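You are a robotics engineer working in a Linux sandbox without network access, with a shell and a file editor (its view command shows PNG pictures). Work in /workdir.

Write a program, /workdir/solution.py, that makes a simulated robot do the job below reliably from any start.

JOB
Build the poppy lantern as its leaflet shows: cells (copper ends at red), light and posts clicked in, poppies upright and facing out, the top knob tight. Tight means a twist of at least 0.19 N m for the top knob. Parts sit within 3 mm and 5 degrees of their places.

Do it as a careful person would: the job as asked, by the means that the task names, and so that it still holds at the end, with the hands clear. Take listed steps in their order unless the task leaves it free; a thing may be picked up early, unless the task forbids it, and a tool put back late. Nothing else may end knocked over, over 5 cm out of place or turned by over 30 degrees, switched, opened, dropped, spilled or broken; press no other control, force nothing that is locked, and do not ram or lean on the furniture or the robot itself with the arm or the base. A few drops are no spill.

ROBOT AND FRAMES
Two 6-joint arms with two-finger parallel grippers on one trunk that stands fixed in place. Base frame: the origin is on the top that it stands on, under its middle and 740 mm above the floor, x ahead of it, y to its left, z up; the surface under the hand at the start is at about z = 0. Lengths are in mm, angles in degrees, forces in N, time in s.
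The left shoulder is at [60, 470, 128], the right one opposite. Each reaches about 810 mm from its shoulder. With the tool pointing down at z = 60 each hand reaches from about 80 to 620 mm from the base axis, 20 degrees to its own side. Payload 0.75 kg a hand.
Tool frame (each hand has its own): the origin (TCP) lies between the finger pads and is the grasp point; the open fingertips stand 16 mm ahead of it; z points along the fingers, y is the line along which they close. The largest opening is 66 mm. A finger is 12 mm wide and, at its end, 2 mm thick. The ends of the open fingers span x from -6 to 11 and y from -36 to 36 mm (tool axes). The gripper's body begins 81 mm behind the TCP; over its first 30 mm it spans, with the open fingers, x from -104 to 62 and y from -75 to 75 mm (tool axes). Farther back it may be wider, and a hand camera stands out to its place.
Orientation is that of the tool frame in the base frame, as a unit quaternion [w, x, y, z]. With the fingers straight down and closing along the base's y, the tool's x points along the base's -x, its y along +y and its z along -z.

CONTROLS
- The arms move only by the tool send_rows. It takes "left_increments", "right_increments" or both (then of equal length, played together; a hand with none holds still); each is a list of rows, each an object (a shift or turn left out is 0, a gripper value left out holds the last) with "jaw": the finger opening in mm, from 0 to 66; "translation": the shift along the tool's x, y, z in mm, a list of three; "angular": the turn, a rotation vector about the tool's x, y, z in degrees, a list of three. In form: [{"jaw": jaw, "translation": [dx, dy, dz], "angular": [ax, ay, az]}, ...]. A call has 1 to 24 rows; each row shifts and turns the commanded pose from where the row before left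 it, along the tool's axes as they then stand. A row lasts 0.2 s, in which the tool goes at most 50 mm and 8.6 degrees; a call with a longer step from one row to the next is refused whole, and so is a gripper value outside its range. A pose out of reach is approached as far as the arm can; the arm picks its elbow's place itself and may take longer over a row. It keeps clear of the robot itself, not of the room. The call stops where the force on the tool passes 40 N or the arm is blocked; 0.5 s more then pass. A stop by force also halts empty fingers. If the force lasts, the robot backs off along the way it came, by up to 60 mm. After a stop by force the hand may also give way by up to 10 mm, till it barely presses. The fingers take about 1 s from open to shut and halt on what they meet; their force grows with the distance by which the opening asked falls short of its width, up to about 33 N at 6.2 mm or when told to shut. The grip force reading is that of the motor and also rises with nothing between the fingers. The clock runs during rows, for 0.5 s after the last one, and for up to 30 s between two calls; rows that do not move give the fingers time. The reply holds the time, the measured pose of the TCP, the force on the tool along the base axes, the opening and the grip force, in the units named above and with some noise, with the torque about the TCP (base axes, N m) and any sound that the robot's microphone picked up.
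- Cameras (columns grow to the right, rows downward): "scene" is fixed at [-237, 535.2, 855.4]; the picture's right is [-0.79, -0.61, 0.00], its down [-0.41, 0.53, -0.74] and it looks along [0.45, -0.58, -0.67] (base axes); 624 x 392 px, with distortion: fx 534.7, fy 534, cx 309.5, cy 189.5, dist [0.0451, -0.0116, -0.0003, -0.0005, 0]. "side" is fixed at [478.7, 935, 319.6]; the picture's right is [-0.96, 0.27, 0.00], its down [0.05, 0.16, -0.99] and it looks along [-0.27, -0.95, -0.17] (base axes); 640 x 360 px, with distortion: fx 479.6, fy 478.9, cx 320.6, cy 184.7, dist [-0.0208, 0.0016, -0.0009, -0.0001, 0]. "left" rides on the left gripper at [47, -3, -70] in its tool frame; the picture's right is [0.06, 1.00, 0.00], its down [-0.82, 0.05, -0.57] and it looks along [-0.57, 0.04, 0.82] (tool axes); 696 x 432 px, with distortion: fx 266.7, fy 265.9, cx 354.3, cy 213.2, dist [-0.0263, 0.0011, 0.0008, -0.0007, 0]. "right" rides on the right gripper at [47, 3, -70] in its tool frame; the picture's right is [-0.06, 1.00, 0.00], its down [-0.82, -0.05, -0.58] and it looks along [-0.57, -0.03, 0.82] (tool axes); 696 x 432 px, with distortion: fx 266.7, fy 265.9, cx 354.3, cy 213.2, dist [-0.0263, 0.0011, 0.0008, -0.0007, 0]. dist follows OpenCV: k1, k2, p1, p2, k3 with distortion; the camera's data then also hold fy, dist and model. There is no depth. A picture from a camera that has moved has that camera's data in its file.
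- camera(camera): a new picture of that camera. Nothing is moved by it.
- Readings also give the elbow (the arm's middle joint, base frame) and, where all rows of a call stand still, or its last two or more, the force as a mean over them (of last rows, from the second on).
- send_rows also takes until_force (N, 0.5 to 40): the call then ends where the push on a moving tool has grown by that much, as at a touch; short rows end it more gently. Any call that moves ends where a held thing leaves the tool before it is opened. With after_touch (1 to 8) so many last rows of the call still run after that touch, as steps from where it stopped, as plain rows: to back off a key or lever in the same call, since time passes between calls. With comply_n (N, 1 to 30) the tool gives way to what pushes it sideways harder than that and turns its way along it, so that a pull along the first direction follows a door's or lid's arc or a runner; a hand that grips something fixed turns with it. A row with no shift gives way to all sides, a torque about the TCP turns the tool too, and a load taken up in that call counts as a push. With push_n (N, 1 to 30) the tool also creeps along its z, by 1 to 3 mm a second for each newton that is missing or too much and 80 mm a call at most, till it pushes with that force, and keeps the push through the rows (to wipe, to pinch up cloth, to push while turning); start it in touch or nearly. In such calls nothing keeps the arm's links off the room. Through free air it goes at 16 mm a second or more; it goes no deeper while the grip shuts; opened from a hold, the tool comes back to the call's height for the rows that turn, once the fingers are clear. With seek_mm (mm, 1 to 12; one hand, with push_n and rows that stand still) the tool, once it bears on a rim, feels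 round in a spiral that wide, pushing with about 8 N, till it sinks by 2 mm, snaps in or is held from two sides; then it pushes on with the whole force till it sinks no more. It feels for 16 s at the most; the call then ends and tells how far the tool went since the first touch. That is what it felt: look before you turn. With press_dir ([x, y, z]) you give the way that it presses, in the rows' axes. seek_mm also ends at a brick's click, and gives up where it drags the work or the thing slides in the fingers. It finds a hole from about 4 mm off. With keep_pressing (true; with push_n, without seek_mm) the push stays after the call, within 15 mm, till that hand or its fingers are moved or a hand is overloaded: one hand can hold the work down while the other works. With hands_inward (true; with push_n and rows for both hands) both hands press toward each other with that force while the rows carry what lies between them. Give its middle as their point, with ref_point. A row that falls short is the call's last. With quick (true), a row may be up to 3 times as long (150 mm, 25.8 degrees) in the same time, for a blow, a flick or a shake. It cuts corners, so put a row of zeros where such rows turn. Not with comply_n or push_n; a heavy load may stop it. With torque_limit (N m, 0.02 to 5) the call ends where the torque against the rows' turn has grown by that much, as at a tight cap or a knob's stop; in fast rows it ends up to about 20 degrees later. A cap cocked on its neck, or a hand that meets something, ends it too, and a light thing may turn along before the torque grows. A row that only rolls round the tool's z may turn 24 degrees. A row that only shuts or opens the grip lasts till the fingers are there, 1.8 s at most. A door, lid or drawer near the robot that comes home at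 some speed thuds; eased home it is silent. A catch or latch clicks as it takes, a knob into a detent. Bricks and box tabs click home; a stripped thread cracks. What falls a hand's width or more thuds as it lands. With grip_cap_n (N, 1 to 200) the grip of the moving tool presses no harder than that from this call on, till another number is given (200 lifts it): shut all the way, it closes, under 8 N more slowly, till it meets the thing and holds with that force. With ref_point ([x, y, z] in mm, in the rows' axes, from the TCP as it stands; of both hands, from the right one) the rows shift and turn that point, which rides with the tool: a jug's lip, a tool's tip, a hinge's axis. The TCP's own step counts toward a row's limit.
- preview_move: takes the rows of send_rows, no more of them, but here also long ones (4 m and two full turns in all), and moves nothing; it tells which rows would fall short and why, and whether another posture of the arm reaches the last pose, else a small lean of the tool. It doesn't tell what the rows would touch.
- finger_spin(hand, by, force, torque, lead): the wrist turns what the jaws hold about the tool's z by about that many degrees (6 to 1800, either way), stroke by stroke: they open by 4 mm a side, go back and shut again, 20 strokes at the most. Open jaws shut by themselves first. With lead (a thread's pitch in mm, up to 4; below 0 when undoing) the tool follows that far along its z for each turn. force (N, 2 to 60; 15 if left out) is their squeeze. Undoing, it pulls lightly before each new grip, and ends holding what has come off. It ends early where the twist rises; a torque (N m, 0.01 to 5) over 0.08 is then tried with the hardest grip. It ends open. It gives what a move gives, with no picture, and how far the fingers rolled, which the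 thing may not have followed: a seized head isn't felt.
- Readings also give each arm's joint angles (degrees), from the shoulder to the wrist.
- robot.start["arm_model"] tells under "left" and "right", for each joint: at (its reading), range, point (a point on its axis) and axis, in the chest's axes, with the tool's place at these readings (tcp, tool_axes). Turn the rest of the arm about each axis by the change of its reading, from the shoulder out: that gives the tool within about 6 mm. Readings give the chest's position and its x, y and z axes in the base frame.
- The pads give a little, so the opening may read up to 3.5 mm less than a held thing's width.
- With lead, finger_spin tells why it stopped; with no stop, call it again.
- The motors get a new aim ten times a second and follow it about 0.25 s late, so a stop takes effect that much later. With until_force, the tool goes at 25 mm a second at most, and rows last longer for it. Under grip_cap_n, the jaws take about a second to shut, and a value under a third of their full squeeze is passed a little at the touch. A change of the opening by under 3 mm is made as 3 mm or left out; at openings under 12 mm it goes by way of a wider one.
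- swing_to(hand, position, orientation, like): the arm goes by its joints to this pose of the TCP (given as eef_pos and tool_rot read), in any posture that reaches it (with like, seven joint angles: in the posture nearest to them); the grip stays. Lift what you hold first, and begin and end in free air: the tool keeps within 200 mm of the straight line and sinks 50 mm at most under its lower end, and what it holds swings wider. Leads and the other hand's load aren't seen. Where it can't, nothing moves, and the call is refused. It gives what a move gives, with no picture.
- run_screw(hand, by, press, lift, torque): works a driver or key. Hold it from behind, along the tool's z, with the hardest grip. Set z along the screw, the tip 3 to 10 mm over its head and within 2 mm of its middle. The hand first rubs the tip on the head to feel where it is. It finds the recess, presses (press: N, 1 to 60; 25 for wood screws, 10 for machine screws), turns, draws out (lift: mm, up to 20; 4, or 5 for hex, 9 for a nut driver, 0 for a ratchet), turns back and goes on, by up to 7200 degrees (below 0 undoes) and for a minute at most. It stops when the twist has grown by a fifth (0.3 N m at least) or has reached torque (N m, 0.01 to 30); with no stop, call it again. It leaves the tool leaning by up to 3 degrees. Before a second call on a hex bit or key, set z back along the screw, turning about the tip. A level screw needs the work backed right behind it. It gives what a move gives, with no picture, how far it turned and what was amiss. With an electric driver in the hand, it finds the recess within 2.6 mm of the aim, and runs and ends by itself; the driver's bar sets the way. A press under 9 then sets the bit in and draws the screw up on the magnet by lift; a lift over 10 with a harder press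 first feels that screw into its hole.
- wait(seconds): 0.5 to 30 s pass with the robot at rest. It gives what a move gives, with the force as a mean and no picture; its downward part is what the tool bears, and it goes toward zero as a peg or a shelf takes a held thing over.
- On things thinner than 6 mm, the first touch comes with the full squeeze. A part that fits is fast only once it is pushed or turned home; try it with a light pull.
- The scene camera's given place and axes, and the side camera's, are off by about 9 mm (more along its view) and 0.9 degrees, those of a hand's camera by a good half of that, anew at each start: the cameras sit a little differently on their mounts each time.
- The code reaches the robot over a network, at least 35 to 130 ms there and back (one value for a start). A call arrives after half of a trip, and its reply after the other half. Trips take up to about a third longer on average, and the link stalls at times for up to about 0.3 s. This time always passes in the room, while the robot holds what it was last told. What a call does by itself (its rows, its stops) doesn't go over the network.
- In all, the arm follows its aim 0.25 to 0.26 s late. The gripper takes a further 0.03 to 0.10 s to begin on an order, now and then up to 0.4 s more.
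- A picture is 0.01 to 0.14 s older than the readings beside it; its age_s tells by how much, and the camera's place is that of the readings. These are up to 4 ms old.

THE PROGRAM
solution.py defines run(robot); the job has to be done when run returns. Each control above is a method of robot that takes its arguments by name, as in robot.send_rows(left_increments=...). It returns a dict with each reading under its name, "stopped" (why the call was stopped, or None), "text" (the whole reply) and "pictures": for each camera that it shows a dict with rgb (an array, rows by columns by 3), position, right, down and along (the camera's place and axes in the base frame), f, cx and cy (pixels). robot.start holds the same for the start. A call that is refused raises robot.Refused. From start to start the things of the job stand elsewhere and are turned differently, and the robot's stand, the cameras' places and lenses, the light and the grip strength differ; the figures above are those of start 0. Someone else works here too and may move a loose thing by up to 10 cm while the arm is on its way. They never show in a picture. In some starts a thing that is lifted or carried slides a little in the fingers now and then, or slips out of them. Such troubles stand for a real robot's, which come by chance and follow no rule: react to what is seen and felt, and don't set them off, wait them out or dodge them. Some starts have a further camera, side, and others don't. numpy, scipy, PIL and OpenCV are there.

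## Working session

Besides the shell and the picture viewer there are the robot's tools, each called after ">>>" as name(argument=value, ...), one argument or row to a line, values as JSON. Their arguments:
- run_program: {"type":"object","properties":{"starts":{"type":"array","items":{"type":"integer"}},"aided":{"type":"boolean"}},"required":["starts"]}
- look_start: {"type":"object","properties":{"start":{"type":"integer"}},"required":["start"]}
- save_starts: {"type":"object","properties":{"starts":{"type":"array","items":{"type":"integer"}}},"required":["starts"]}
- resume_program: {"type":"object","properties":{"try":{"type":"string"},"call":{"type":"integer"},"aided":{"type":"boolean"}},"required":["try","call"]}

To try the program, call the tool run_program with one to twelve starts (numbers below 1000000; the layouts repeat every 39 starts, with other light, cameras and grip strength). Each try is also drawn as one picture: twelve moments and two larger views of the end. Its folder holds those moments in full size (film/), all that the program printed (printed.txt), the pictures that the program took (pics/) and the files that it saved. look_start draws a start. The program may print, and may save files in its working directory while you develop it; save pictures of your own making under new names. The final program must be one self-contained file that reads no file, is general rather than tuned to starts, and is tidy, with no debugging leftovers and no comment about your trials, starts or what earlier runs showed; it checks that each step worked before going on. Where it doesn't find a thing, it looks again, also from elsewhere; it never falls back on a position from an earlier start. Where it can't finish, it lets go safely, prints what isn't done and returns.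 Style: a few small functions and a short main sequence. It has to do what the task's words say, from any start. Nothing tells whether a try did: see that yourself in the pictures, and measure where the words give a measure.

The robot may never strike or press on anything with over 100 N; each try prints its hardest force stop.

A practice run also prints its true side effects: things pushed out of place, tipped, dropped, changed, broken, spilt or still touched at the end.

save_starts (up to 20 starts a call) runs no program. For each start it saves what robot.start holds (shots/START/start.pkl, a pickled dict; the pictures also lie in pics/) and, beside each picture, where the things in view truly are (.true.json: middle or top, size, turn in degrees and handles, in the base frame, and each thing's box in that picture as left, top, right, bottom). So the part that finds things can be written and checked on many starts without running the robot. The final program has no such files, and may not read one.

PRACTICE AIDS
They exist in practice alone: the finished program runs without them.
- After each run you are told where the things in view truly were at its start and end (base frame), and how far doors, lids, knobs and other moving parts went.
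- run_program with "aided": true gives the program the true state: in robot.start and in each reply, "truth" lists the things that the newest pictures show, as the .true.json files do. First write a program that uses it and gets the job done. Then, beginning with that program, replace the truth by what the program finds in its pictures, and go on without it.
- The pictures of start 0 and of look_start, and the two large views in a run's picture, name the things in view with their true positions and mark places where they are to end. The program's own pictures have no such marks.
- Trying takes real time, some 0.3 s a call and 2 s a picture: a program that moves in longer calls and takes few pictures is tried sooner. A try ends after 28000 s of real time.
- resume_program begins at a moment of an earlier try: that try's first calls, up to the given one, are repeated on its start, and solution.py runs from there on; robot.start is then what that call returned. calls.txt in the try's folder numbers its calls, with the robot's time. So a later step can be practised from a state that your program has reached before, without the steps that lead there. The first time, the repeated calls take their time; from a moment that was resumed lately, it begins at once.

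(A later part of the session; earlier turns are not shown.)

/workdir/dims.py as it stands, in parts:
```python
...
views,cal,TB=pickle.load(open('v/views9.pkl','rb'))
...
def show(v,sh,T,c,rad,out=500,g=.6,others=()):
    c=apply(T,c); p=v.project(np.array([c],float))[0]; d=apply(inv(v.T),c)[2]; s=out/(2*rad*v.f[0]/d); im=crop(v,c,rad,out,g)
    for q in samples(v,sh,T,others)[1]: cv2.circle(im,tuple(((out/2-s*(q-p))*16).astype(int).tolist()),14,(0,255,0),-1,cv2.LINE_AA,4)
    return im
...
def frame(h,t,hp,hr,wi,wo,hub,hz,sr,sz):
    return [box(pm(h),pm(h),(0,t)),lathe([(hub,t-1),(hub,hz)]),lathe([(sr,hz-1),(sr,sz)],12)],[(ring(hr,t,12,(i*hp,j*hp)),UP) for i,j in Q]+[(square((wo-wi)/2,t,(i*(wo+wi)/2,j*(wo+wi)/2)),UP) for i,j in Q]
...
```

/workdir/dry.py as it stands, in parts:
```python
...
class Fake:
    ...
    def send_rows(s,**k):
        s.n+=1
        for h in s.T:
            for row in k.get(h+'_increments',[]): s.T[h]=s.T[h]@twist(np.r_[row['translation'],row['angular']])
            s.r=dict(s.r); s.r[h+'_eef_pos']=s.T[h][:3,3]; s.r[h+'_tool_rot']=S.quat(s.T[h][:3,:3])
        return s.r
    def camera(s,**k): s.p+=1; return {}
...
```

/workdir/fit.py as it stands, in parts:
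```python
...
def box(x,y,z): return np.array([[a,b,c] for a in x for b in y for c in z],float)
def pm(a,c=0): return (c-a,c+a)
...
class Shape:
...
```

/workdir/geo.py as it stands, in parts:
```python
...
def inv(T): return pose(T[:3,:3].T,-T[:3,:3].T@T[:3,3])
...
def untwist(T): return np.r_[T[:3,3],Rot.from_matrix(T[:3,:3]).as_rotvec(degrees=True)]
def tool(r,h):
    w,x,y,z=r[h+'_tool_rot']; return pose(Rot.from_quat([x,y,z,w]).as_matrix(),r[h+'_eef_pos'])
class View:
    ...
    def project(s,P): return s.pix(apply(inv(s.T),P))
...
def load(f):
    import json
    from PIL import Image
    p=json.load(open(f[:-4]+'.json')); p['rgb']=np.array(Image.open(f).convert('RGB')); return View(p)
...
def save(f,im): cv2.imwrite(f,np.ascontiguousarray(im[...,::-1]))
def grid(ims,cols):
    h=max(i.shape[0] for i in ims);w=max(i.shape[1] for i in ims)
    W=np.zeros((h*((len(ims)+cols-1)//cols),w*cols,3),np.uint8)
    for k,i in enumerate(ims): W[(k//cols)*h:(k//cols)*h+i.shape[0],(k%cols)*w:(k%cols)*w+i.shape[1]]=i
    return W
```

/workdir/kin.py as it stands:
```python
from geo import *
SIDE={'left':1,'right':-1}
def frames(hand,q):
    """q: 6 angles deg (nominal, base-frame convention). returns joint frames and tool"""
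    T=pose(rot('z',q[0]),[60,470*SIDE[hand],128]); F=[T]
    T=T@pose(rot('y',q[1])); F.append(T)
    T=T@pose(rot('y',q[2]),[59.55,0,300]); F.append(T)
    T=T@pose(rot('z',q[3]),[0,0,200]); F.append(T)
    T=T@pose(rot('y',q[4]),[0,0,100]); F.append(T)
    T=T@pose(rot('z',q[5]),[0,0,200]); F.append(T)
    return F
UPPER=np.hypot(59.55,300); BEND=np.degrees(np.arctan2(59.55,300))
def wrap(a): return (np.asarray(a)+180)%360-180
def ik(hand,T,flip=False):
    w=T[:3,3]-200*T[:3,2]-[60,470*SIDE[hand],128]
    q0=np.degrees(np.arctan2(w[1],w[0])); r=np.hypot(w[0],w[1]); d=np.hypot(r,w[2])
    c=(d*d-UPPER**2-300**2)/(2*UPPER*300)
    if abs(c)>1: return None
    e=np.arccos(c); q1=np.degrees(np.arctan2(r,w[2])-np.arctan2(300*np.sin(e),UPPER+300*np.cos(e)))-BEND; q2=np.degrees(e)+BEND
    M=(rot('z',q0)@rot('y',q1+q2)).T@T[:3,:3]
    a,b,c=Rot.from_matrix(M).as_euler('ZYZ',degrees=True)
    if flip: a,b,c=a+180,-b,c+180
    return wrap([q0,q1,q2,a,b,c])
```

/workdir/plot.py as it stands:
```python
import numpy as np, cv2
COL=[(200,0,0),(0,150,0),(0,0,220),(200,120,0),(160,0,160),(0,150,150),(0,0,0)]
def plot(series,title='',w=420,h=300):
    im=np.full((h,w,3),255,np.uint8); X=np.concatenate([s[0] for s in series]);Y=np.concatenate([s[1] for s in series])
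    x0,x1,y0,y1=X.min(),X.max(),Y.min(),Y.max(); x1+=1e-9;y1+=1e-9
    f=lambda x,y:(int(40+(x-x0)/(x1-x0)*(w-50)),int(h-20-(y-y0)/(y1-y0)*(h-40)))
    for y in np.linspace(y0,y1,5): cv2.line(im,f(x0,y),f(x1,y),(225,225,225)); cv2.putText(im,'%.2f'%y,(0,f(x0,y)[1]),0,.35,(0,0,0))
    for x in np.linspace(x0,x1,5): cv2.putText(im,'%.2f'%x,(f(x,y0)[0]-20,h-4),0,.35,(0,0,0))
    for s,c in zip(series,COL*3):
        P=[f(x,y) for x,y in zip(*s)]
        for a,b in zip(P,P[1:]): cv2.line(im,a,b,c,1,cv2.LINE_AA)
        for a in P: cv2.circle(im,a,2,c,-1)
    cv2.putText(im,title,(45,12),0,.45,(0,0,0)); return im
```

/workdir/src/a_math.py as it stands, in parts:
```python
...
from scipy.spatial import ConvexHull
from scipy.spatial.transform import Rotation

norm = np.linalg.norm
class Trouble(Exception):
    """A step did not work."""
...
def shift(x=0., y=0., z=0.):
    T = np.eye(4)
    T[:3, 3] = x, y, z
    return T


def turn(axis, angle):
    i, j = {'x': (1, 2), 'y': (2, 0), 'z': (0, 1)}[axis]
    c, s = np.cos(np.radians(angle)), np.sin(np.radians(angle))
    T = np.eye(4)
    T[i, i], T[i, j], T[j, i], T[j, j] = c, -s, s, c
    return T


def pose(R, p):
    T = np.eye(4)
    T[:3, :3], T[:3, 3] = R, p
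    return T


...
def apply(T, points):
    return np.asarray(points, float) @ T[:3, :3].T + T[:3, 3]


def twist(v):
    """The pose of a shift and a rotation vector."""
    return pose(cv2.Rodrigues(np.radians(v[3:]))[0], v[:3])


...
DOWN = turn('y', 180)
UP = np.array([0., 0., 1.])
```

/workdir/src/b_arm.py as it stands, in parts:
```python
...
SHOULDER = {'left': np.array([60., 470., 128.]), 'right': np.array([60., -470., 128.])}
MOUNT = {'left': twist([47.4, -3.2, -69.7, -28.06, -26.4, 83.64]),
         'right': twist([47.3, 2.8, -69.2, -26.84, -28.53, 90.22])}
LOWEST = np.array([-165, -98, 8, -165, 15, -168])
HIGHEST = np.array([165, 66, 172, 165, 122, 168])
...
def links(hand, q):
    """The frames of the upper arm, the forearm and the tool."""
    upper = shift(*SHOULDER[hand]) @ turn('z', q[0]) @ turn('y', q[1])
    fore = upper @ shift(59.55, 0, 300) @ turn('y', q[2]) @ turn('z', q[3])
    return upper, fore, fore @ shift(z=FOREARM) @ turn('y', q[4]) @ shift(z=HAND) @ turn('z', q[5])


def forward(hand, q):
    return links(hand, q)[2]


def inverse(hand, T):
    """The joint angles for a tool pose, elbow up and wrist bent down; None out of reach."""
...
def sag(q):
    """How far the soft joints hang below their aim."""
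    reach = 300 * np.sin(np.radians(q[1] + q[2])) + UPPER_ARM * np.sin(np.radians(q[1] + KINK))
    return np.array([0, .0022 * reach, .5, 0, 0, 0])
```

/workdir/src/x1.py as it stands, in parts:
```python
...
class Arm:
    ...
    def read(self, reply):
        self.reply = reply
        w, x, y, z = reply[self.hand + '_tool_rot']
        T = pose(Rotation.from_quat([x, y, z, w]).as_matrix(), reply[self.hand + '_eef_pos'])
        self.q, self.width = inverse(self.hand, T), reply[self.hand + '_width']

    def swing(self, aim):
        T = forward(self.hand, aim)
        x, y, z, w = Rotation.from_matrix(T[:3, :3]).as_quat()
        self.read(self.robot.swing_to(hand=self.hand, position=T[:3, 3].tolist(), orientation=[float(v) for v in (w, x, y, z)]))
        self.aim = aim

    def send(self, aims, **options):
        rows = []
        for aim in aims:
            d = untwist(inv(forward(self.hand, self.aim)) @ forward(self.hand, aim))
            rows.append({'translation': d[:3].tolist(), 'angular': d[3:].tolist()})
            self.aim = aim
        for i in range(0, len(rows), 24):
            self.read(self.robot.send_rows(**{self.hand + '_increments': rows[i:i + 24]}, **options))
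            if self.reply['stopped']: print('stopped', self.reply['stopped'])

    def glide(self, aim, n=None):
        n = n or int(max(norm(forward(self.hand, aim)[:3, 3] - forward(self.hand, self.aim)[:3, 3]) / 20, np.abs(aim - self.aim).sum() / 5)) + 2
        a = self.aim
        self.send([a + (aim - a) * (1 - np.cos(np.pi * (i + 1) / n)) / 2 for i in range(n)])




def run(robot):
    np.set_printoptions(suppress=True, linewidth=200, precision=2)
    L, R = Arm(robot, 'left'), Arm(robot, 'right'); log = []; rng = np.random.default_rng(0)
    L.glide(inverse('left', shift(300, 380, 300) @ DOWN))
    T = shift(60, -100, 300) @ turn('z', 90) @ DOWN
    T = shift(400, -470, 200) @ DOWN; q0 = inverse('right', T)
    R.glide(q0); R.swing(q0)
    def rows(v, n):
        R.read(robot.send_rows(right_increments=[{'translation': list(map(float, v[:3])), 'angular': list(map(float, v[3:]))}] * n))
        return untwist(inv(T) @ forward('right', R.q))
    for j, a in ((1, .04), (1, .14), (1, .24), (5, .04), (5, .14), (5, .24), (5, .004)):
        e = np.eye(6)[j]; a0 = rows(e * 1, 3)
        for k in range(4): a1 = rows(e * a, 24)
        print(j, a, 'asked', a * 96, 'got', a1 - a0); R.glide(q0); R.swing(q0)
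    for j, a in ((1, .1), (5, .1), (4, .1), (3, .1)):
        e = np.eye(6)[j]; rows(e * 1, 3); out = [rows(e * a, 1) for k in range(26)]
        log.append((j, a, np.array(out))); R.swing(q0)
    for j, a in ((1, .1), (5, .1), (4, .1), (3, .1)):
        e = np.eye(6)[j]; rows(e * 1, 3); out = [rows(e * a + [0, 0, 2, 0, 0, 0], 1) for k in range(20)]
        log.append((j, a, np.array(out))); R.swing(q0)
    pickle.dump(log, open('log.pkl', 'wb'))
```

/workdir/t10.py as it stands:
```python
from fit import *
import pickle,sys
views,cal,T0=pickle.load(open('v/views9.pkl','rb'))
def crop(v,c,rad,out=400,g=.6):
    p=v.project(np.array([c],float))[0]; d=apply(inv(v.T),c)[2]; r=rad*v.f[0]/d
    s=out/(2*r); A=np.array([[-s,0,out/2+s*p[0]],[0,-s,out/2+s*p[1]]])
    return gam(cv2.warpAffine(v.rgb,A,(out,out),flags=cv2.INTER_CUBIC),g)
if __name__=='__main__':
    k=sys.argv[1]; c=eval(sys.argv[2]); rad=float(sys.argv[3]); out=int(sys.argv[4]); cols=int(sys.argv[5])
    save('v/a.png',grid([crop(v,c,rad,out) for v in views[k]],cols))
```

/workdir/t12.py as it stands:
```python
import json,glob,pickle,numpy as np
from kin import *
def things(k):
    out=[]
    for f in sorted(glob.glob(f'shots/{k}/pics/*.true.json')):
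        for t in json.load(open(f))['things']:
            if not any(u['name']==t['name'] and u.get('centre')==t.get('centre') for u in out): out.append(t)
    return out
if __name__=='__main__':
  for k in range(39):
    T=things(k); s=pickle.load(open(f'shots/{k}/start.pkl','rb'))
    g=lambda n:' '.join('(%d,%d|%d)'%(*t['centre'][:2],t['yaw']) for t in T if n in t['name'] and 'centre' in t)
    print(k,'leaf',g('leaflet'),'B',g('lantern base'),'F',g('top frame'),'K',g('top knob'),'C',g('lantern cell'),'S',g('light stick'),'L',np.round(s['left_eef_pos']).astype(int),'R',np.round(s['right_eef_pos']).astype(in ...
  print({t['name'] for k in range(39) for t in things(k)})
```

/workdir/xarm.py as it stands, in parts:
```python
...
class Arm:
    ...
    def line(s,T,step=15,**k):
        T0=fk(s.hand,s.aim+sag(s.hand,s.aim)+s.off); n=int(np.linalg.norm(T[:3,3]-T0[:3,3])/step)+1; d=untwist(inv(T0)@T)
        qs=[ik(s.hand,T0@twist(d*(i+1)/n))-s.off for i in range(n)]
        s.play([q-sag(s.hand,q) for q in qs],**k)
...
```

View /workdir/v/a.png

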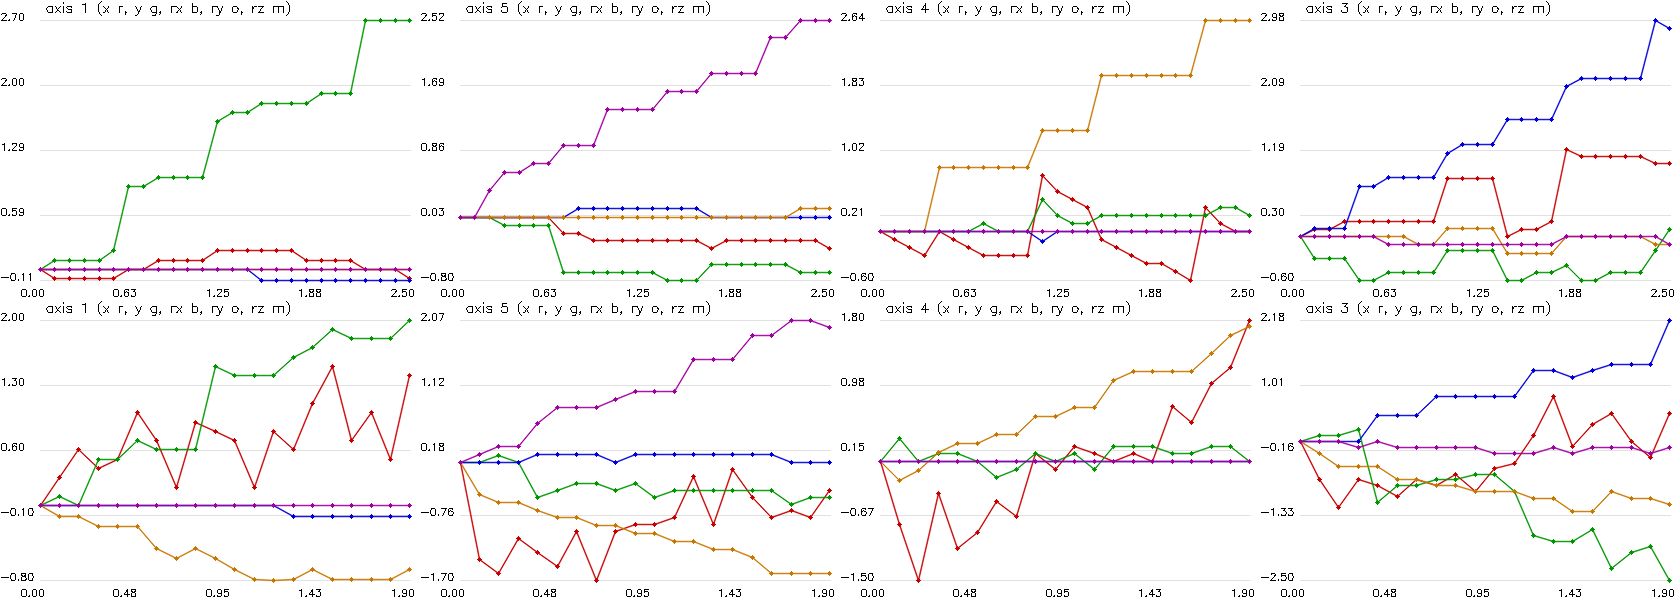

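```bash
cd /workdir
python3 - <<'E'
s=open('src/x1.py').read()
s=s.replace("""            rows.append({'translation': d[:3].tolist(), 'angular': d[3:].tolist()})
            self.aim = aim
""","""            d = np.r_[d[:3].round(1), d[3:].round(2)]
            rows.append({'translation': d[:3].tolist(), 'angular': d[3:].tolist()})
            self.aim = inverse(self.hand, forward(self.hand, self.aim) @ twist(d))
""")
s=s[:s.index('def run(')]+'''
def run(robot):
    np.set_printoptions(suppress=True, linewidth=200, precision=2)
    L, R = Arm(robot, 'left'), Arm(robot, 'right'); log = []; rng = np.random.default_rng(0)
    L.glide(inverse('left', shift(300, 380, 300) @ DOWN)); R.swing(R.aim)
    for k in range(24):
        T = shift(rng.uniform(180, 330), rng.uniform(-250, -60), rng.uniform(160, 220)) @ turn('z', rng.uniform(-90, 90)) @ DOWN
        goal = inverse('right', T); tip = lambda q: apply(forward('right', q), [0, 0, 100]) - apply(T, [0, 0, 100])
        d = (goal - inverse('right', shift(z=10) @ T)) / 10
        B = np.array([.8, 2.6, 0, 1.4, 0, 1.4]) + 10 * d
        prof = [[1, 1, .8, .6, .4, .2, 0], [1, 1, .8, .6, .42, .27, .15, .06, 0], [1, 1, .6, .2, 0]][k % 3]
        c = goal - sag(goal) + [.1, .6, .3, .2, -.2, .2]; R.glide(c - B); E = []
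        for i in range(4):
            R.send([c - B * f for f in prof]); E.append(tip(R.q)); c = c + goal - R.q
        R.send([c + 4 * d - B * f for f in prof]); E.append(tip(R.q) + [0, 0, 4])
        R.send([c + (4 + i) * d for i in (1, 2, 3, 4)]); E.append(tip(R.q) + [0, 0, 8])
        log.append(E); print(k % 3, *np.round(E, 1), c - goal + sag(goal))
    log = np.array(log)
    for m in range(3): print(m, 'lateral rms', np.sqrt((log[m::3, :, :2] ** 2).sum(2).mean(0)), 'z', np.sqrt((log[m::3, :, 2] ** 2).mean(0)))
'''
open('src/x1.py','w').write(s)
E
cat src/a_math.py src/b_arm.py src/x1.py > solution.py
```

```text
(no output)
```

>>> run_program(
  starts=[0],
)

```text
start 0: the program ran to its end; ended at 404 s after 179 calls; force stops 0; side effects: none; picture: runs/014_start0/film.png
truly, at the start (base frame, mm): lantern base middle [229.0, -102.0, 21.0], turned -97.0 degrees; poppy pane middle [135.0, 119.0, 52.0], turned -124.0 degrees; poppy pane middle [165.0, 98.0, 52.0], turned -124.0 degrees; poppy pane middle [199.0, 75.0, 52.0], turned -124.0 degrees; poppy pane middle [229.0, 55.0, 52.0], turned -124.0 degrees; top frame middle [373.0, -337.0, 24.0], turned -166.0 degrees; lantern roof middle [395.0, -104.0, 19.0], turned -91.0 degrees; lantern cell middle [90.0, -111.0, 7.0], turned 85.0 degrees; lantern cell middle [129.0, -312.0, 13.0], turned 145.0 degrees; light stick middle [408.0, -213.0, 10.0], turned -140.0 degrees; grooved post middle [238.0, -260.0, 65.0], turned -90.0 degrees; grooved post middle [238.0, -299.0, 65.0], turned -90.0 degrees; grooved post middle [237.0, -338.0, 65.0], turned -90.0 degrees; grooved post middle [237.0, -377.0, 65.0], turned -90.0 degrees; top knob middle [374.0, 98.0, 15.0], turned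 141.0 degrees; spacer sleeve middle [360.0, 456.0, 26.0], turned 90.0 degrees
truly, at the end (base frame, mm): lantern base middle [229.0, -102.0, 21.0], turned -97.0 degrees; poppy pane middle [135.0, 119.0, 52.0], turned -124.0 degrees; poppy pane middle [165.0, 98.0, 52.0], turned -124.0 degrees; poppy pane middle [199.0, 75.0, 52.0], turned -124.0 degrees; poppy pane middle [229.0, 55.0, 52.0], turned -124.0 degrees; top frame middle [373.0, -337.0, 24.0], turned -166.0 degrees; lantern roof middle [395.0, -104.0, 19.0], turned -91.0 degrees; lantern cell middle [90.0, -111.0, 7.0], turned 85.0 degrees; lantern cell middle [129.0, -312.0, 13.0], turned 145.0 degrees; light stick middle [408.0, -213.0, 10.0], turned -140.0 degrees; grooved post middle [238.0, -260.0, 65.0], turned -90.0 degrees; grooved post middle [238.0, -299.0, 65.0], turned -90.0 degrees; grooved post middle [237.0, -338.0, 65.0], turned -90.0 degrees; grooved post middle [237.0, -377.0, 65.0], turned -90.0 degrees; top knob middle [374.0, 98.0, 15.0], turned 141.0 degrees; panel rack middle [182.0, 87.0, 10.0], turned -124.0 degrees
0.6] [0.  0.5 0.8] [0.1  0.9  0.03 0.17 0.12 0.15]
2 [0.7 0.4 1.8] [-0.1  1.3 -0.5] [ 0.8 -0.6  0.4] [-1.  -0.9 -0. ] [-0.4  0.5 -0.2] [-1.   0.5 -0.2] [ 0.17  0.91  0.21  0.17 -0.08  0.22]
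0 [-0.9  0.9  2.6] [ 1.  -0.7 -1. ] [-0.9  0.4  0.5] [ 1.5  0.2 -0.2] [-1.  -0.6  0.1] [-1.  -0.4 -1. ] [ 0.27  0.7   0.49  0.01 -0.18  0.16]
1 [0.5 0.4 0.5] [ 0.3 -0.1 -0.1] [0.4 0.  0.1] [-0.6  0.   0.2] [ 0.2 -0.4 -0.3] [ 0.6  0.2 -0.4] [0.15 0.85 0.17 0.18 0.04 0.16]
2 [-0.3  1.4  1.5] [-0.3 -0.2  0.3] [ 1.   0.  -0.7] [-0.9 -0.7  0.7] [ 0.1 -0.3  0.4] [0.4 0.1 0.2] [ 0.05  0.84  0.28  0.16 -0.17  0.16]
0 [-0.3  0.8  0.3] [ 0.4 -0.3  0.8] [-0.7  0.  -0.3] [1.4 0.2 0.8] [-0.5 -0.  -0.5] [-0.7  0.2 -0.4] [0.14 0.9  0.19 0.23 0.07 0.35]
1 [0.7 0.1 1.2] [-0.4  0.5 -0.5] [-0.6  0.2 -0.3] [ 0.5 -0.1  0.5] [0.1 0.  0. ] [0.1 0.  0.3] [ 0.28  0.64  0.45 -0.09 -0.24  0.25]
2 [0.7 0.6 1.4] [-0.2  0.2  0.5] [-1.7 -0.  -0.6] [ 1.3 -0.1 -0. ] [ 0.3 -0.6  0.4] [ 0.3 -0.   0.8] [0.1  0.86 0.15 0.17 0.05 0.22]
0 [0.1 0.7 1.1] [ 0.3  0.3 -0.6] [-0.1 -0.2 -0. ] [ 0.7 -0.8  0.8] [-0.6  0.7 -0.7] [-1.3 -0.1 -0.5] [ 0.08  0.7   0.41  0.38 -0.26  0.1 ]
1 [-0.   0.3 -0.4] [ 0.3 -0.1  1.9] [ 0.4  0.7 -0.7] [ 0.5 -0.5 -0.3] [-0.2  0.   0.3] [-0.5 -0.1  0.6] [ 0.25  0.95 -0.04  0.18  0.3   0.41]
2 [0.6 0.5 0.3] [ 0.3 -0.5 -0. ] [-0.3  0.2  0.6] [ 0.3  0.2 -0.1] [-0.5 -0.2 -0.1] [-0.8 -0.2 -0.5] [ 0.21  0.46  0.56  0.2  -0.32  0.39]
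0 [0.7 0.7 1.1] [-0.7  0.   0.5] [-0.3  0.1 -0.3] [ 0.2  0.1 -0.1] [ 0.3  0.  -0.9] [-0.5  0.   0.4] [ 0.16  0.64  0.48  0.02 -0.23  0.12]
1 [-0.1  0.9  0.1] [0.9 0.  1.4] [ 0.1 -0.4  0.6] [-0.4  0.2 -0.5] [-0.5 -0.7  0.5] [-0.5 -0.5 -0.2] [ 0.18  1.05 -0.12  0.07  0.34  0.03]
2 [1.3 0.7 1.5] [-0.1 -0.1 -0.2] [-0.4 -0.1 -0.5] [-1.4  0.7 -0.5] [ 1.  -1.2  1.3] [ 0.9 -1.   0.7] [ 0.04  0.72  0.24  0.05 -0.04  0.1 ]
0 [ 0.7 -0.   1.4] [-0.1  0.7 -0.2] [-0.2 -0.7  0.1] [ 0.   0.9 -0.3] [ 0.1 -0.4 -0.6] [-0.  -0.6 -0.2] [ 0.18  0.71  0.36  0.09 -0.07  0.09]
1 [-0.8  0.5  0.6] [0.9 0.4 0.6] [-0.2  0.6 -0.2] [-0.3 -1.   0.4] [ 0.4 -0.  -1.2] [ 0.1 -0.3 -0.8] [ 0.18  0.91  0.13 -0.    0.02  0.27]
2 [-0.2  0.6  1.6] [ 0.6 -0.3 -0.9] [-0.5  1.   0.6] [ 0.  -0.6 -0.6] [ 0.8 -0.4  0. ] [ 0.3 -0.9 -1.5] [-0.09  0.61  0.43  0.41 -0.22  0.17]
0 lateral rms [0.84 0.66 0.58 1.07 0.85 0.93] z [1.27 0.61 0.29 0.45 0.56 0.52]
1 lateral rms [0.85 0.71 0.59 0.65 0.44 0.57] z [1.03 1.1  0.65 0.45 0.64 0.53]
2 lateral rms [0.97 0.7  1.   1.22 0.91 0.95] z [1.45 0.63 0.69 0.6  0.6  0.83]
```

```bash
cd /workdir
python3 - <<'E'
import pickle,numpy as np
from geo import *
np.set_printoptions(suppress=True,linewidth=200,precision=2)
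for h in ('left','right'):
    M=[];F=[]
    for k in range(39):
        s=pickle.load(open(f'shots/{k}/start.pkl','rb')); p=s['pictures'][h]; M.append(untwist(inv(tool(s,h))@View(p).T)); F.append([p['f'],p['cx'],p['cy'],*p['rgb'].shape[:2]])
    M=np.array(M); print(h,M.min(0),M.max(0),np.min(F,0),np.max(F,0))
print({k:v for k,v in p.items() if k!='rgb'}); print(s.keys())
E
cat > t14.py <<'E'
from dims import *
from kin import *
def true_tool(r,h): return frames(h,ik(h,tool(r,h))+cal[h][0])
S=Shape([box(pm(21),pm(74),(-104,-78)),box((-24,20),pm(19),(-145,-104)),box((42,62),pm(9),(-88,-68)),box((-106,-50),pm(23),(-146,-100)),box(pm(22),pm(30),(-215,-145))],(),3)
vs=views['l_hand']
save('v/a.png',grid([show(vs[k],S,true_tool(vs[k].r,'right')[-1],[0,0,-110],150,600,.4) for k in (0,2,6)],3))
E
python3 t14.py
```

```text
left [ 44.31  -4.01 -70.15 -28.2  -26.61  83.5 ] [ 48.64  -1.94 -66.4  -27.95 -26.23  83.77] [266.7 354.3 213.2 432.  696. ] [266.7 354.3 213.2 432.  696. ]
right [ 46.59   2.12 -69.64 -27.07 -28.74  90.07] [ 47.89   3.47 -68.94 -26.69 -28.41  90.35] [266.7 354.3 213.2 432.  696. ] [266.7 354.3 213.2 432.  696. ]
{'position': array([ 278. , -468.6,  392.3]), 'right': array([ 0.06,  1.  , -0.  ]), 'down': array([ 0.82, -0.05,  0.57]), 'along': array([ 0.56, -0.04, -0.82]), 'f': 266.7, 'cx': 354.3, 'cy': 213.2, 'fy': 265.9, 'dist': array([-0.03,  0.  ,  0.  , -0.  ,  0.  ]), 'model': 'radial', 'age_s': 0.042}
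dict_keys(['stopped', 'text', 'time_s', 'left_eef_pos', 'left_tool_rot', 'left_wrist_force', 'left_torque', 'left_width', 'left_gripper_force', 'left_joint angles', 'left_elbow', 'right_eef_pos', 'right_tool_rot', 'right_wrist_force', 'right_torque', 'right_width', 'right_gripper_force', 'right_joint angles', 'right_elbow', 'chest position', 'chest axes', 'pictures', 'arm_model'])
```

View /workdir/v/a.png

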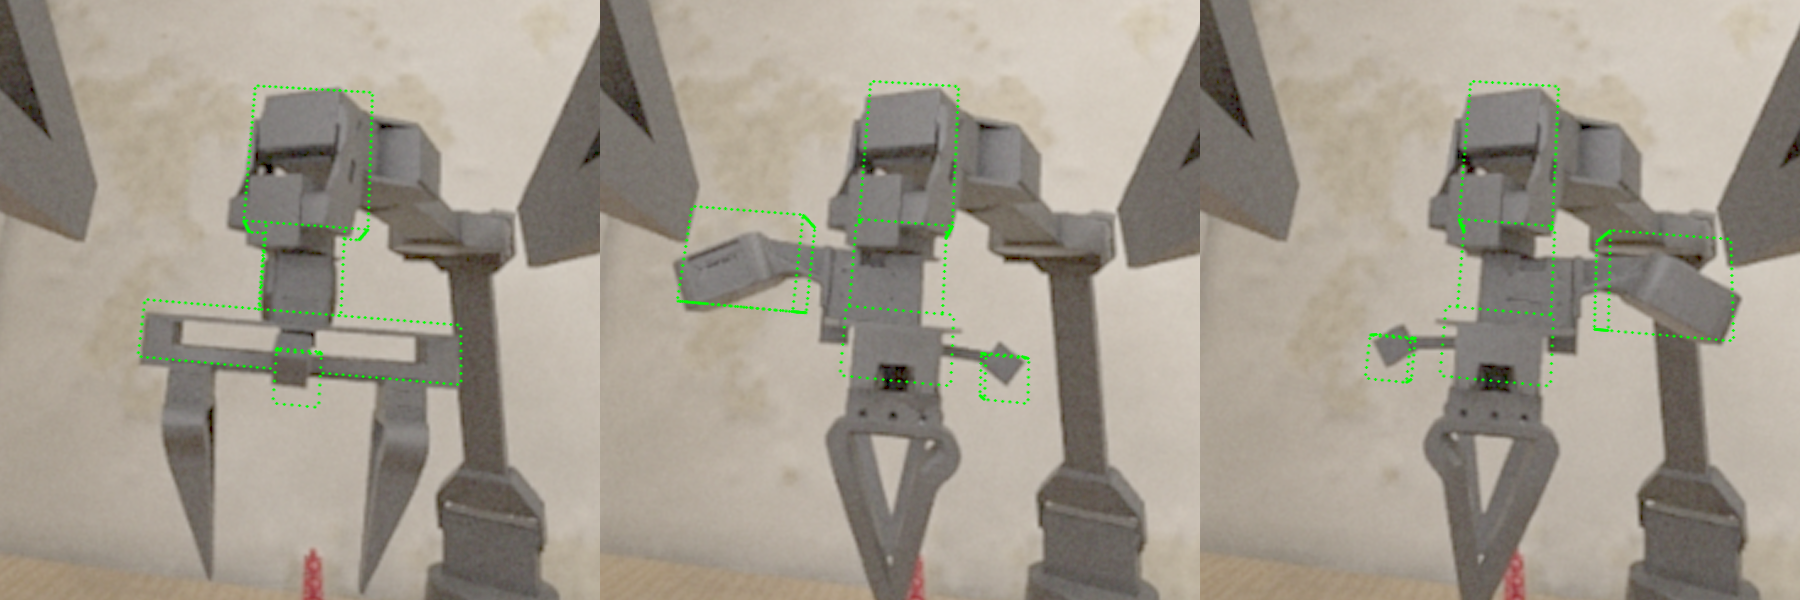

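```bash
cd /workdir && cat >> src/b_arm.py <<'E'
PLAY = np.array([.3, 1.3, .8, .6, .7, .5])     # a free joint rests at most this far from its aim
LAG = np.array([.15, .8, .25, .15, -.05, .2])  # how far it trails at the end of a run-up
RUN_UP = np.array([.8, 2.6, 0, 1.4, 0, 1.4])


class Arm:
    """One arm with its camera. Joint angles q are true ones: readings plus calibrated offsets."""

    def __init__(self, robot, hand):
        self.robot, self.hand = robot, hand
        self.offsets, self.mount = np.zeros(6), MOUNT[hand]
        self.load = None
        self.note(robot.start)
        self.aim = self.reading - sag(self.reading)

    def note(self, reply):
        w, x, y, z = reply[self.hand + '_tool_rot']
        R = Rotation.from_quat([x, y, z, w]).as_matrix()
        self.reading = inverse(self.hand, pose(R, reply[self.hand + '_eef_pos']))
        self.width, self.reply = reply[self.hand + '_width'], reply

    @property
    def q(self):
        return self.reading + self.offsets

    @property
    def T(self):
        return forward(self.hand, self.q)

    def solve(self, T):
        """Joint angles for T within the joints' ranges and with the elbow off the side wall."""
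        q = inverse(self.hand, T)
        return q if q is not None and self.allows(q) else None

    def allows(self, q):
        outward = (shift(*SHOULDER[self.hand]) @ turn('z', q[0]) @ turn('y', q[1]) @ [0, 0, 300, 1])[1]
        return (LOWEST < q).all() and (q < HIGHEST).all() and abs(outward) < 535

    def send(self, path, jaw=None, **options):
        """Aims at these joint angles, one row each; tells whether all rows were run."""
        for first in range(0, len(path), 24):
            rows = []
            for q in path[first:first + 24]:
                T = forward(self.hand, self.aim)
                step = untwist(inv(T) @ forward(self.hand, q - self.offsets - sag(q)))
                step = np.r_[step[:3].round(1), step[3:].round(2)]
                rows.append({'translation': step[:3].tolist(), 'angular': step[3:].tolist()})
                self.aim = inverse(self.hand, T @ twist(step))
            if jaw is not None:
                rows[0]['jaw'] = float(np.clip(jaw, 0, 66))
            self.note(self.robot.send_rows(**{self.hand + '_increments': rows}, **options))
            if self.reply['stopped']:
                self.aim = self.reading - sag(self.reading)
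                return False
        return True

    @property
    def goal(self):
        """The joint angles that the present aim stands for."""
        return self.aim + self.offsets + sag(self.reading)

    def glide(self, way, speed=30, **options):
        """Follows joint waypoints with a soft start and stop, at about speed mm a row."""
        way = np.array([self.goal, *way])
        dense = np.vstack([np.linspace(a, b, 6)[:-1] for a, b in zip(way, way[1:])] + [way[-1]])
        tools = [forward(self.hand, q) for q in dense]
        steps = [untwist(inv(a) @ b) for a, b in zip(tools, tools[1:])]
        cost = np.cumsum([0] + [max(norm(s[:3]), 5 * norm(s[3:]), 1e-6) for s in steps]) / speed
        rows = int(cost[-1]) + 3
        pace = np.minimum(1, np.minimum(np.arange(1, rows + 1), np.arange(rows, 0, -1)) / 3)
        at = np.cumsum(pace) / pace.sum() * cost[-1]
        path = np.stack([np.interp(at, cost, joint) for joint in dense.T], 1)
        return self.send(path, **options)

    def slide(self, T, speed=12, **options):
        """Moves the tool along a straight line."""
        start = forward(self.hand, self.goal)
        way = [inverse(self.hand, start @ twist(f * untwist(inv(start) @ T))) for f in np.linspace(0, 1, 7)[1:]]
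        if any(q is None for q in way):
            raise Trouble('a straight move is out of reach')
        return self.glide(way, speed, **options)

    def jaw(self, width, **options):
        self.send([self.goal] * 4, jaw=width, **options)

    def resync(self):
        """Sets the aim afresh, after the robot has shifted it by itself."""
        rest = self.reading - sag(self.reading)
        self.aim = np.clip(self.aim, rest - PLAY, rest + PLAY)
        T = forward(self.hand, self.aim)
        x, y, z, w = Rotation.from_matrix(T[:3, :3]).as_quat().tolist()
        self.note(self.robot.swing_to(hand=self.hand, position=T[:3, 3].tolist(), orientation=[w, x, y, z]))

    def look(self):
        return View(self, self.robot.camera(camera=self.hand)['pictures'][self.hand])


E
cat > src/c_space.py <<'E'
# ---------------------------------------------------------------- free space

def finger_balls():
    balls = []
    for z, count in (14, 5), (10, 5), (5, 4), (-2, 3), (-10, 3), (-20, 3), (-32, 3), (-46, 4), (-62, 3):
        back = min(15 - z, 56)
        r = 1.1 + .165 * back
        xs = np.linspace(-2 - .42 * back + r, 9.3 + .28 * back - r, count)
        balls += [(x, .095 * back + r, z, r) for x in xs]
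    return np.array(balls)


FINGER_BALLS = finger_balls()
BODY_BALLS = np.array([(x, y, -90, 19) for x in (-9, 9) for y in np.linspace(-64, 64, 8)]
                      + [(52, 0, -82, 16), (35, 0, -88, 10), (0, 0, -122, 35), (-28, 0, -112, 24),
                         (0, 0, -160, 42), (0, 0, -200, 42)]
                      + [(x, y, z, 22) for x, z in ((-90, -114), (-68, -124), (-50, -130)) for y in (-9, 9)])
FOREARM_BALLS = np.array([(0, 0, z, r) for z, r in ((0, 40), (50, 28), (90, 26), (130, 26), (170, 28),
                                                    (205, 32), (240, 34))])
UPPER_BALLS = np.array([(0, 0, z, 32) for z in range(60, 301, 48)])
PLINTH_BALLS = np.array([(0, 0, -80, 80), (0, 0, -10, 70)]
                        + [(80 * np.cos(a), 80 * np.sin(a), -128, 26) for a in np.arange(16) * np.pi / 8])
POLE_BALLS = np.array([(5, 0, 20, 55), (0, 0, 65, 42)] + [(-.2 * z + 15, 0, z, 34) for z in range(100, 560, 40)])


def placed(T, balls):
    return np.c_[apply(T, balls[:, :3]), balls[:, 3]]


def hand_balls(width):
    finger = FINGER_BALLS + [0, width / 2, 0, 0]
    return np.vstack([finger, finger * [1, -1, 1, 1], BODY_BALLS])


def ball_gap(a, b):
    return (cdist(a[:, :3], b[:, :3]) - a[:, 3:] - b[:, 3]).min()


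class Space:
    """What one arm has to keep clear of: the table, the things on it and the robot itself."""

    def __init__(self, arm, things, other=None):
        self.arm = arm
        boxes = [(inv(t.T @ shift(*middle)), half) for t in things for middle, half in t.kind.boxes]
        self.turns = np.array([T[:3, :3] for T, _ in boxes]).reshape(-1, 3).T
        self.shifts = np.array([T[:3, 3] for T, _ in boxes]).ravel()
        self.halves = np.array([half for _, half in boxes]).ravel()
        self.balls = np.vstack([POLE_BALLS] + [PLINTH_BALLS + [*p, 0] for p in SHOULDER.values()])
        if other:
            upper, fore, tool = links(other.hand, other.q)
            self.balls = np.vstack([self.balls, placed(upper, UPPER_BALLS), placed(fore, FOREARM_BALLS),
                                    placed(tool, self.body(other.width, other.load))])

    @staticmethod
    def body(width, load=None):
        """The hand and what it holds, in the tool frame."""
        return np.vstack([hand_balls(width)] + ([placed(load.grip, load.kind.balls)] if load else []))

    def gap(self, q, body):
        """The least distance from the arm with this hand to anything."""
        upper, fore, tool = links(self.arm.hand, q)
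        hand, fore = placed(tool, body), placed(fore, FOREARM_BALLS)
        balls = np.vstack([hand, fore])
        beyond = np.maximum(np.abs(balls[:, :3] @ self.turns + self.shifts) - self.halves, 0) ** 2
        boxes = np.sqrt(beyond.reshape(len(balls), -1, 3).sum(2).min(1, initial=1e6)) - balls[:, 3]
        own = ball_gap(hand, np.vstack([fore[:-1], placed(upper, UPPER_BALLS)])) + 14
        return min(boxes.min(), (balls[:, 2] - balls[:, 3]).min(), ball_gap(balls, self.balls), own)

    def room(self, T, body):
        q = self.arm.solve(T)
        return -1 if q is None else self.gap(q, body)

    def passes(self, a, b, body, margin):
        """Whether the joint move from a to b keeps the margin; near its ends their own gaps will do."""
        steps = int(np.abs(b - a) @ [9, 9, 8, 5, 5, 2] / 15) + 2
        first, last = self.gap(a, body), self.gap(b, body)
        for k in np.argsort(np.arange(steps) * .618 % 1):
            q = a + (b - a) * (k + .5) / steps
            need = min(margin, first - 1 + k, last - 1 + steps - 1 - k)
            if not self.arm.allows(np.clip(q, LOWEST + 1, HIGHEST - 1)) or self.gap(q, body) < need:
                return False
        return True

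    def raised(self, q, by):
        """q with the tool lifted, and drawn in as far as the reach demands."""
        T = forward(self.arm.hand, q)
        inward = (SHOULDER[self.arm.hand] - T[:3, 3]) * [1, 1, 0]
        lifted = (self.arm.solve(shift(*(f * inward + by * UP)) @ T) for f in (0, .05, .1, .2, .3))
        return next((p for p in lifted if p is not None), q)

    def route(self, goal, body, margin=20):
        """Joint waypoints from where the arm stands to the goal, or None."""
        start, rng = self.arm.q, np.random.default_rng(0)
        lifts = [(0, 0), (60, 60), (120, 40), (40, 120), (120, 120), (200, 200)]
        for attempt in range(150):
            up, down = lifts[attempt % len(lifts)]
            way = [self.raised(start, up), self.raised(goal, down), goal] if up else [goal]
            if attempt >= len(lifts):
                via = (start + goal) / 2 + rng.normal([0, -15, -5, 0, 0, 0], [20, 15, 20, 25, 20, 40])
                if not self.arm.allows(via):
                    continue
                way.insert(len(way) // 2, via)
            if (all(self.gap(q, body) > margin for q in way[:-1])
                    and all(self.passes(a, b, body, margin) for a, b in zip([start] + way, way))):
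                return way
        return None


E
sed -i 's/^from scipy.spatial.transform import Rotation/from scipy.spatial.distance import cdist\nfrom scipy.spatial.transform import Rotation/' src/a_math.py
cat > src/x2.py <<'E'
import pickle
class View:
    def __init__(self, arm, picture): self.hand, self.picture, self.width = arm.hand, picture, arm.width
class K: pass
def block(lo, hi):
    t = K(); t.T = np.eye(4); t.kind = K(); lo, hi = np.array(lo, float), np.array(hi, float); t.kind.boxes = [((lo + hi) / 2, (hi - lo) / 2)]; return t
SURVEY = {'right': [(330, -420, 90), (200, -330, 90), (340, -200, 90), (210, -90, 90), (180, -130, -90), (340, -190, -90), (220, -300, -90)],
          'left': [(330, 140, -90), (200, 80, -90), (280, 60, 90)]}
PARK = {'left': shift(300, 400, 300) @ DOWN, 'right': shift(320, -400, 290) @ DOWN}
def view_pose(c, d, az, el, roll=0):
    R = turn('z', az) @ turn('y', 16 - el) @ DOWN @ turn('z', roll)
    return shift(*c) @ R @ shift(d * np.sin(np.radians(16)) - 47, 0, 70 - d * np.cos(np.radians(16)))
def run(robot):
    np.set_printoptions(suppress=True, linewidth=200, precision=2)
    L, R = Arm(robot, 'left'), Arm(robot, 'right'); log = []; rng = np.random.default_rng(0)
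    things = [block((-50, -600, 0), (700, 700, 130)), block((530, -600, 0), (800, 700, 280))]
    truth = robot.start.get('truth')
    def go(A, T):
        way = Space(A, things, L if A is R else R).route(A.solve(T), Space.body(A.width))
        if way is None: print('no route', A.hand, T[:3, 3]); return False
        if not A.glide(way): print('stopped', A.reply['stopped'])
        for k in A.reply:
            if 'leant' in k: print(k, A.reply[k])
        return True
    def snap(A, tag):
        r = robot.camera(camera=A.hand); log.append((tag, A.hand, r['pictures'][A.hand], {k: v for k, v in A.reply.items() if k != 'pictures'}, r.get('truth')))
    go(L, PARK['left']); L.resync()
    for A in (R, L):
        for x, y, yaw in SURVEY[A.hand]:
            if go(A, shift(x, y, 270) @ turn('z', yaw) @ DOWN): snap(A, 'survey')
        def walk(o):
            if isinstance(o, dict):
                if o.get('name') == 'lantern base': yield o
                for v in o.values(): yield from walk(v)
            elif isinstance(o, (list, tuple)):
                for v in o: yield from walk(v)
        c = np.array(next(walk([truth] + [l[4] for l in log]))['centre'], float)
        S = Space(A, things, L if A is R else R); C = []
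        for i in range(3000):
            T = view_pose(c, rng.uniform(200, 330), rng.uniform(-180, 180), rng.uniform(0, 50), rng.uniform(-60, 60))
            if S.room(T, Space.body(66)) > 25: C.append((T, A.solve(T)))
            if len(C) > 150: break
        ch = [min(C, key=lambda t: np.abs(t[1] - A.q).sum())]
        for i in range(7): ch.append(max(C, key=lambda t: min(norm((t[1] - u[1]) * [2, 1.5, 1.5, 1.5, 1.5, .5]) for u in ch)))
        for T, q in sorted(ch, key=lambda t: -t[1][5]):
            if go(A, T): snap(A, 'base')
        go(A, PARK[A.hand])
    pickle.dump((robot.start, log), open('log.pkl', 'wb'))
E
cat src/a_math.py src/b_arm.py src/c_space.py src/x2.py > solution.py; cat dry.py
```

```text
# kinematic dry run of solution.py
import pickle,sys,numpy as np
import solution as S
from geo import *
class Fake:
    Refused=Exception
    def __init__(s): s.start=pickle.load(open('shots/0/start.pkl','rb')); s.r=dict(s.start); s.T={h:tool(s.r,h) for h in('left','right')}; s.n=0;s.p=0
    def send_rows(s,**k):
        s.n+=1
        for h in s.T:
            for row in k.get(h+'_increments',[]): s.T[h]=s.T[h]@twist(np.r_[row['translation'],row['angular']])
            s.r=dict(s.r); s.r[h+'_eef_pos']=s.T[h][:3,3]; s.r[h+'_tool_rot']=S.quat(s.T[h][:3,:3])
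        return s.r
    def camera(s,**k): s.p+=1; return {}
f=Fake(); S.run(f); print(f.n,f.p)
import collections; _,l,r=pickle.load(open('log.pkl','rb')); print(collections.Counter(x[0] for x in l),collections.Counter(x[0] for x in r))
```

```bash
cd /workdir && cat > dry.py <<'E'
# kinematic dry run of solution.py
import pickle,sys,numpy as np,time
import solution as S
from geo import *
from t12 import things
class Fake:
    Refused=Exception
    def __init__(s,k): s.start=pickle.load(open(f'shots/{k}/start.pkl','rb')); s.start['truth']=things(k); s.r=dict(s.start); s.T={h:tool(s.r,h) for h in('left','right')}; s.n=0;s.p=0;s.rows=0
    def reply(s):
        s.r=dict(s.r); s.n+=1
        for h in s.T:
            x,y,z,w=Rot.from_matrix(s.T[h][:3,:3]).as_quat(); s.r[h+'_eef_pos']=s.T[h][:3,3]; s.r[h+'_tool_rot']=[w,x,y,z]
        return s.r
    def send_rows(s,**k):
        for h in s.T:
            for row in k.get(h+'_increments',[]):
                assert np.linalg.norm(row['translation'])<50 and np.linalg.norm(row['angular'])<8.6,row
                s.T[h]=s.T[h]@twist(np.r_[row['translation'],row['angular']]); s.rows+=1
        return s.reply()
    def swing_to(s,**k): return s.reply()
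    def wait(s,**k): return s.reply()
    def camera(s,**k): s.p+=1; return s.start
for k in map(int,sys.argv[1:]):
    t=time.time(); f=Fake(k); S.run(f); print(k,f.n,f.p,f.rows,round(time.time()-t,1))
E
python3 dry.py 0 2 5 8 13 20 24 27 38; rm -f log.pkl
```

```text
Traceback (most recent call last):
  File "/workdir/dry.py", line 24, in <module>
    t=time.time(); f=Fake(k); S.run(f); print(k,f.n,f.p,f.rows,round(time.time()-t,1))
                              ~~~~~^^^
  File "/workdir/solution.py", line 349, in run
    if go(A, shift(x, y, 270) @ turn('z', yaw) @ DOWN): snap(A, 'survey')
       ~~^^^^^^^^^^^^^^^^^^^^^^^^^^^^^^^^^^^^^^^^^^^^^
  File "/workdir/solution.py", line 338, in go
    way = Space(A, things, L if A is R else R).route(A.solve(T), Space.body(A.width))
  File "/workdir/solution.py", line 315, in route
    and all(self.passes(a, b, body, margin) for a, b in zip([start] + way, way))):
        ~~~^^^^^^^^^^^^^^^^^^^^^^^^^^^^^^^^^^^^^^^^^^^^^^^^^^^^^^^^^^^^^^^^^^^^^
  File "/workdir/solution.py", line 315, in <genexpr>
    and all(self.passes(a, b, body, margin) for a, b in zip([start] + way, way))):
            ~~~~~~~~~~~^^^^^^^^^^^^^^^^^^^^
  File "/workdir/solution.py", line 286, in passes
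    steps = int(np.abs(b - a) @ [9, 9, 8, 5, 5, 2] / 15) + 2
                       ~~^~~
TypeError: unsupported operand type(s) for -: 'NoneType' and 'float'
```

```bash
cd /workdir && python3 - <<'E'
import solution as S,numpy as np
np.set_printoptions(suppress=True,precision=1)
for h in S.SURVEY:
    for x,y,yaw in S.SURVEY[h]: print(h,x,y,yaw,S.inverse(h,S.shift(x,y,270)@S.turn('z',yaw)@S.DOWN))
E
```

```text
right 330 -420 90 [ 10.5 -15.6  98.5   0.   97.1 -79.5]
right 200 -330 90 [ 45.  -29.8 109.8   0.  100.  -45. ]
right 340 -200 90 [ 44.    6.5  73.7   0.   99.7 -46. ]
right 210 -90 90 [ 68.5  10.7  68.1   0.  101.2 -21.5]
right 180 -130 -90 [ 70.6   0.8  81.   -0.   98.2 160.6]
right 340 -190 -90 [ 45.    8.   71.8  -0.  100.2 135. ]
right 220 -300 -90 [ 46.7 -23.2 105.   -0.   98.2 136.7]
left 330 140 -90 [-50.7  14.8  62.3  -0.  102.9  39.3]
left 200 80 -90 [-70.3  12.   66.3  -0.  101.7  19.7]
left 280 60 90 [ -61.8   25.    46.4    0.   108.5 -151.8]
```

```bash
cd /workdir && python3 - <<'E'
from geo import *
A=[]
for k in range(39):
    v=load(f'shots/{k}/pics/000_scene.png'); X,Y=np.meshgrid(np.arange(-200,900,5.),np.arange(200,-900,-5.)); uv=v.project(np.stack([X,Y,0*X],-1)).astype(np.float32)
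    im=cv2.remap(v.rgb,uv[...,0],uv[...,1],cv2.INTER_LINEAR); im=np.clip(im*(120/np.median(im[im.sum(2)>0])/1.3),0,255).astype(np.uint8)
    for y in (-570,-670,-770): im[(200-y)//5,::3]=(0,255,0)
    for x in (0,500,600): im[::4,(x+200)//5]=(0,255,255)
    cv2.putText(im,str(k),(3,14),0,.5,(255,255,255)); A.append(im)
save('v/a.png',grid(A,8))
E
```

```text
(no output)
```

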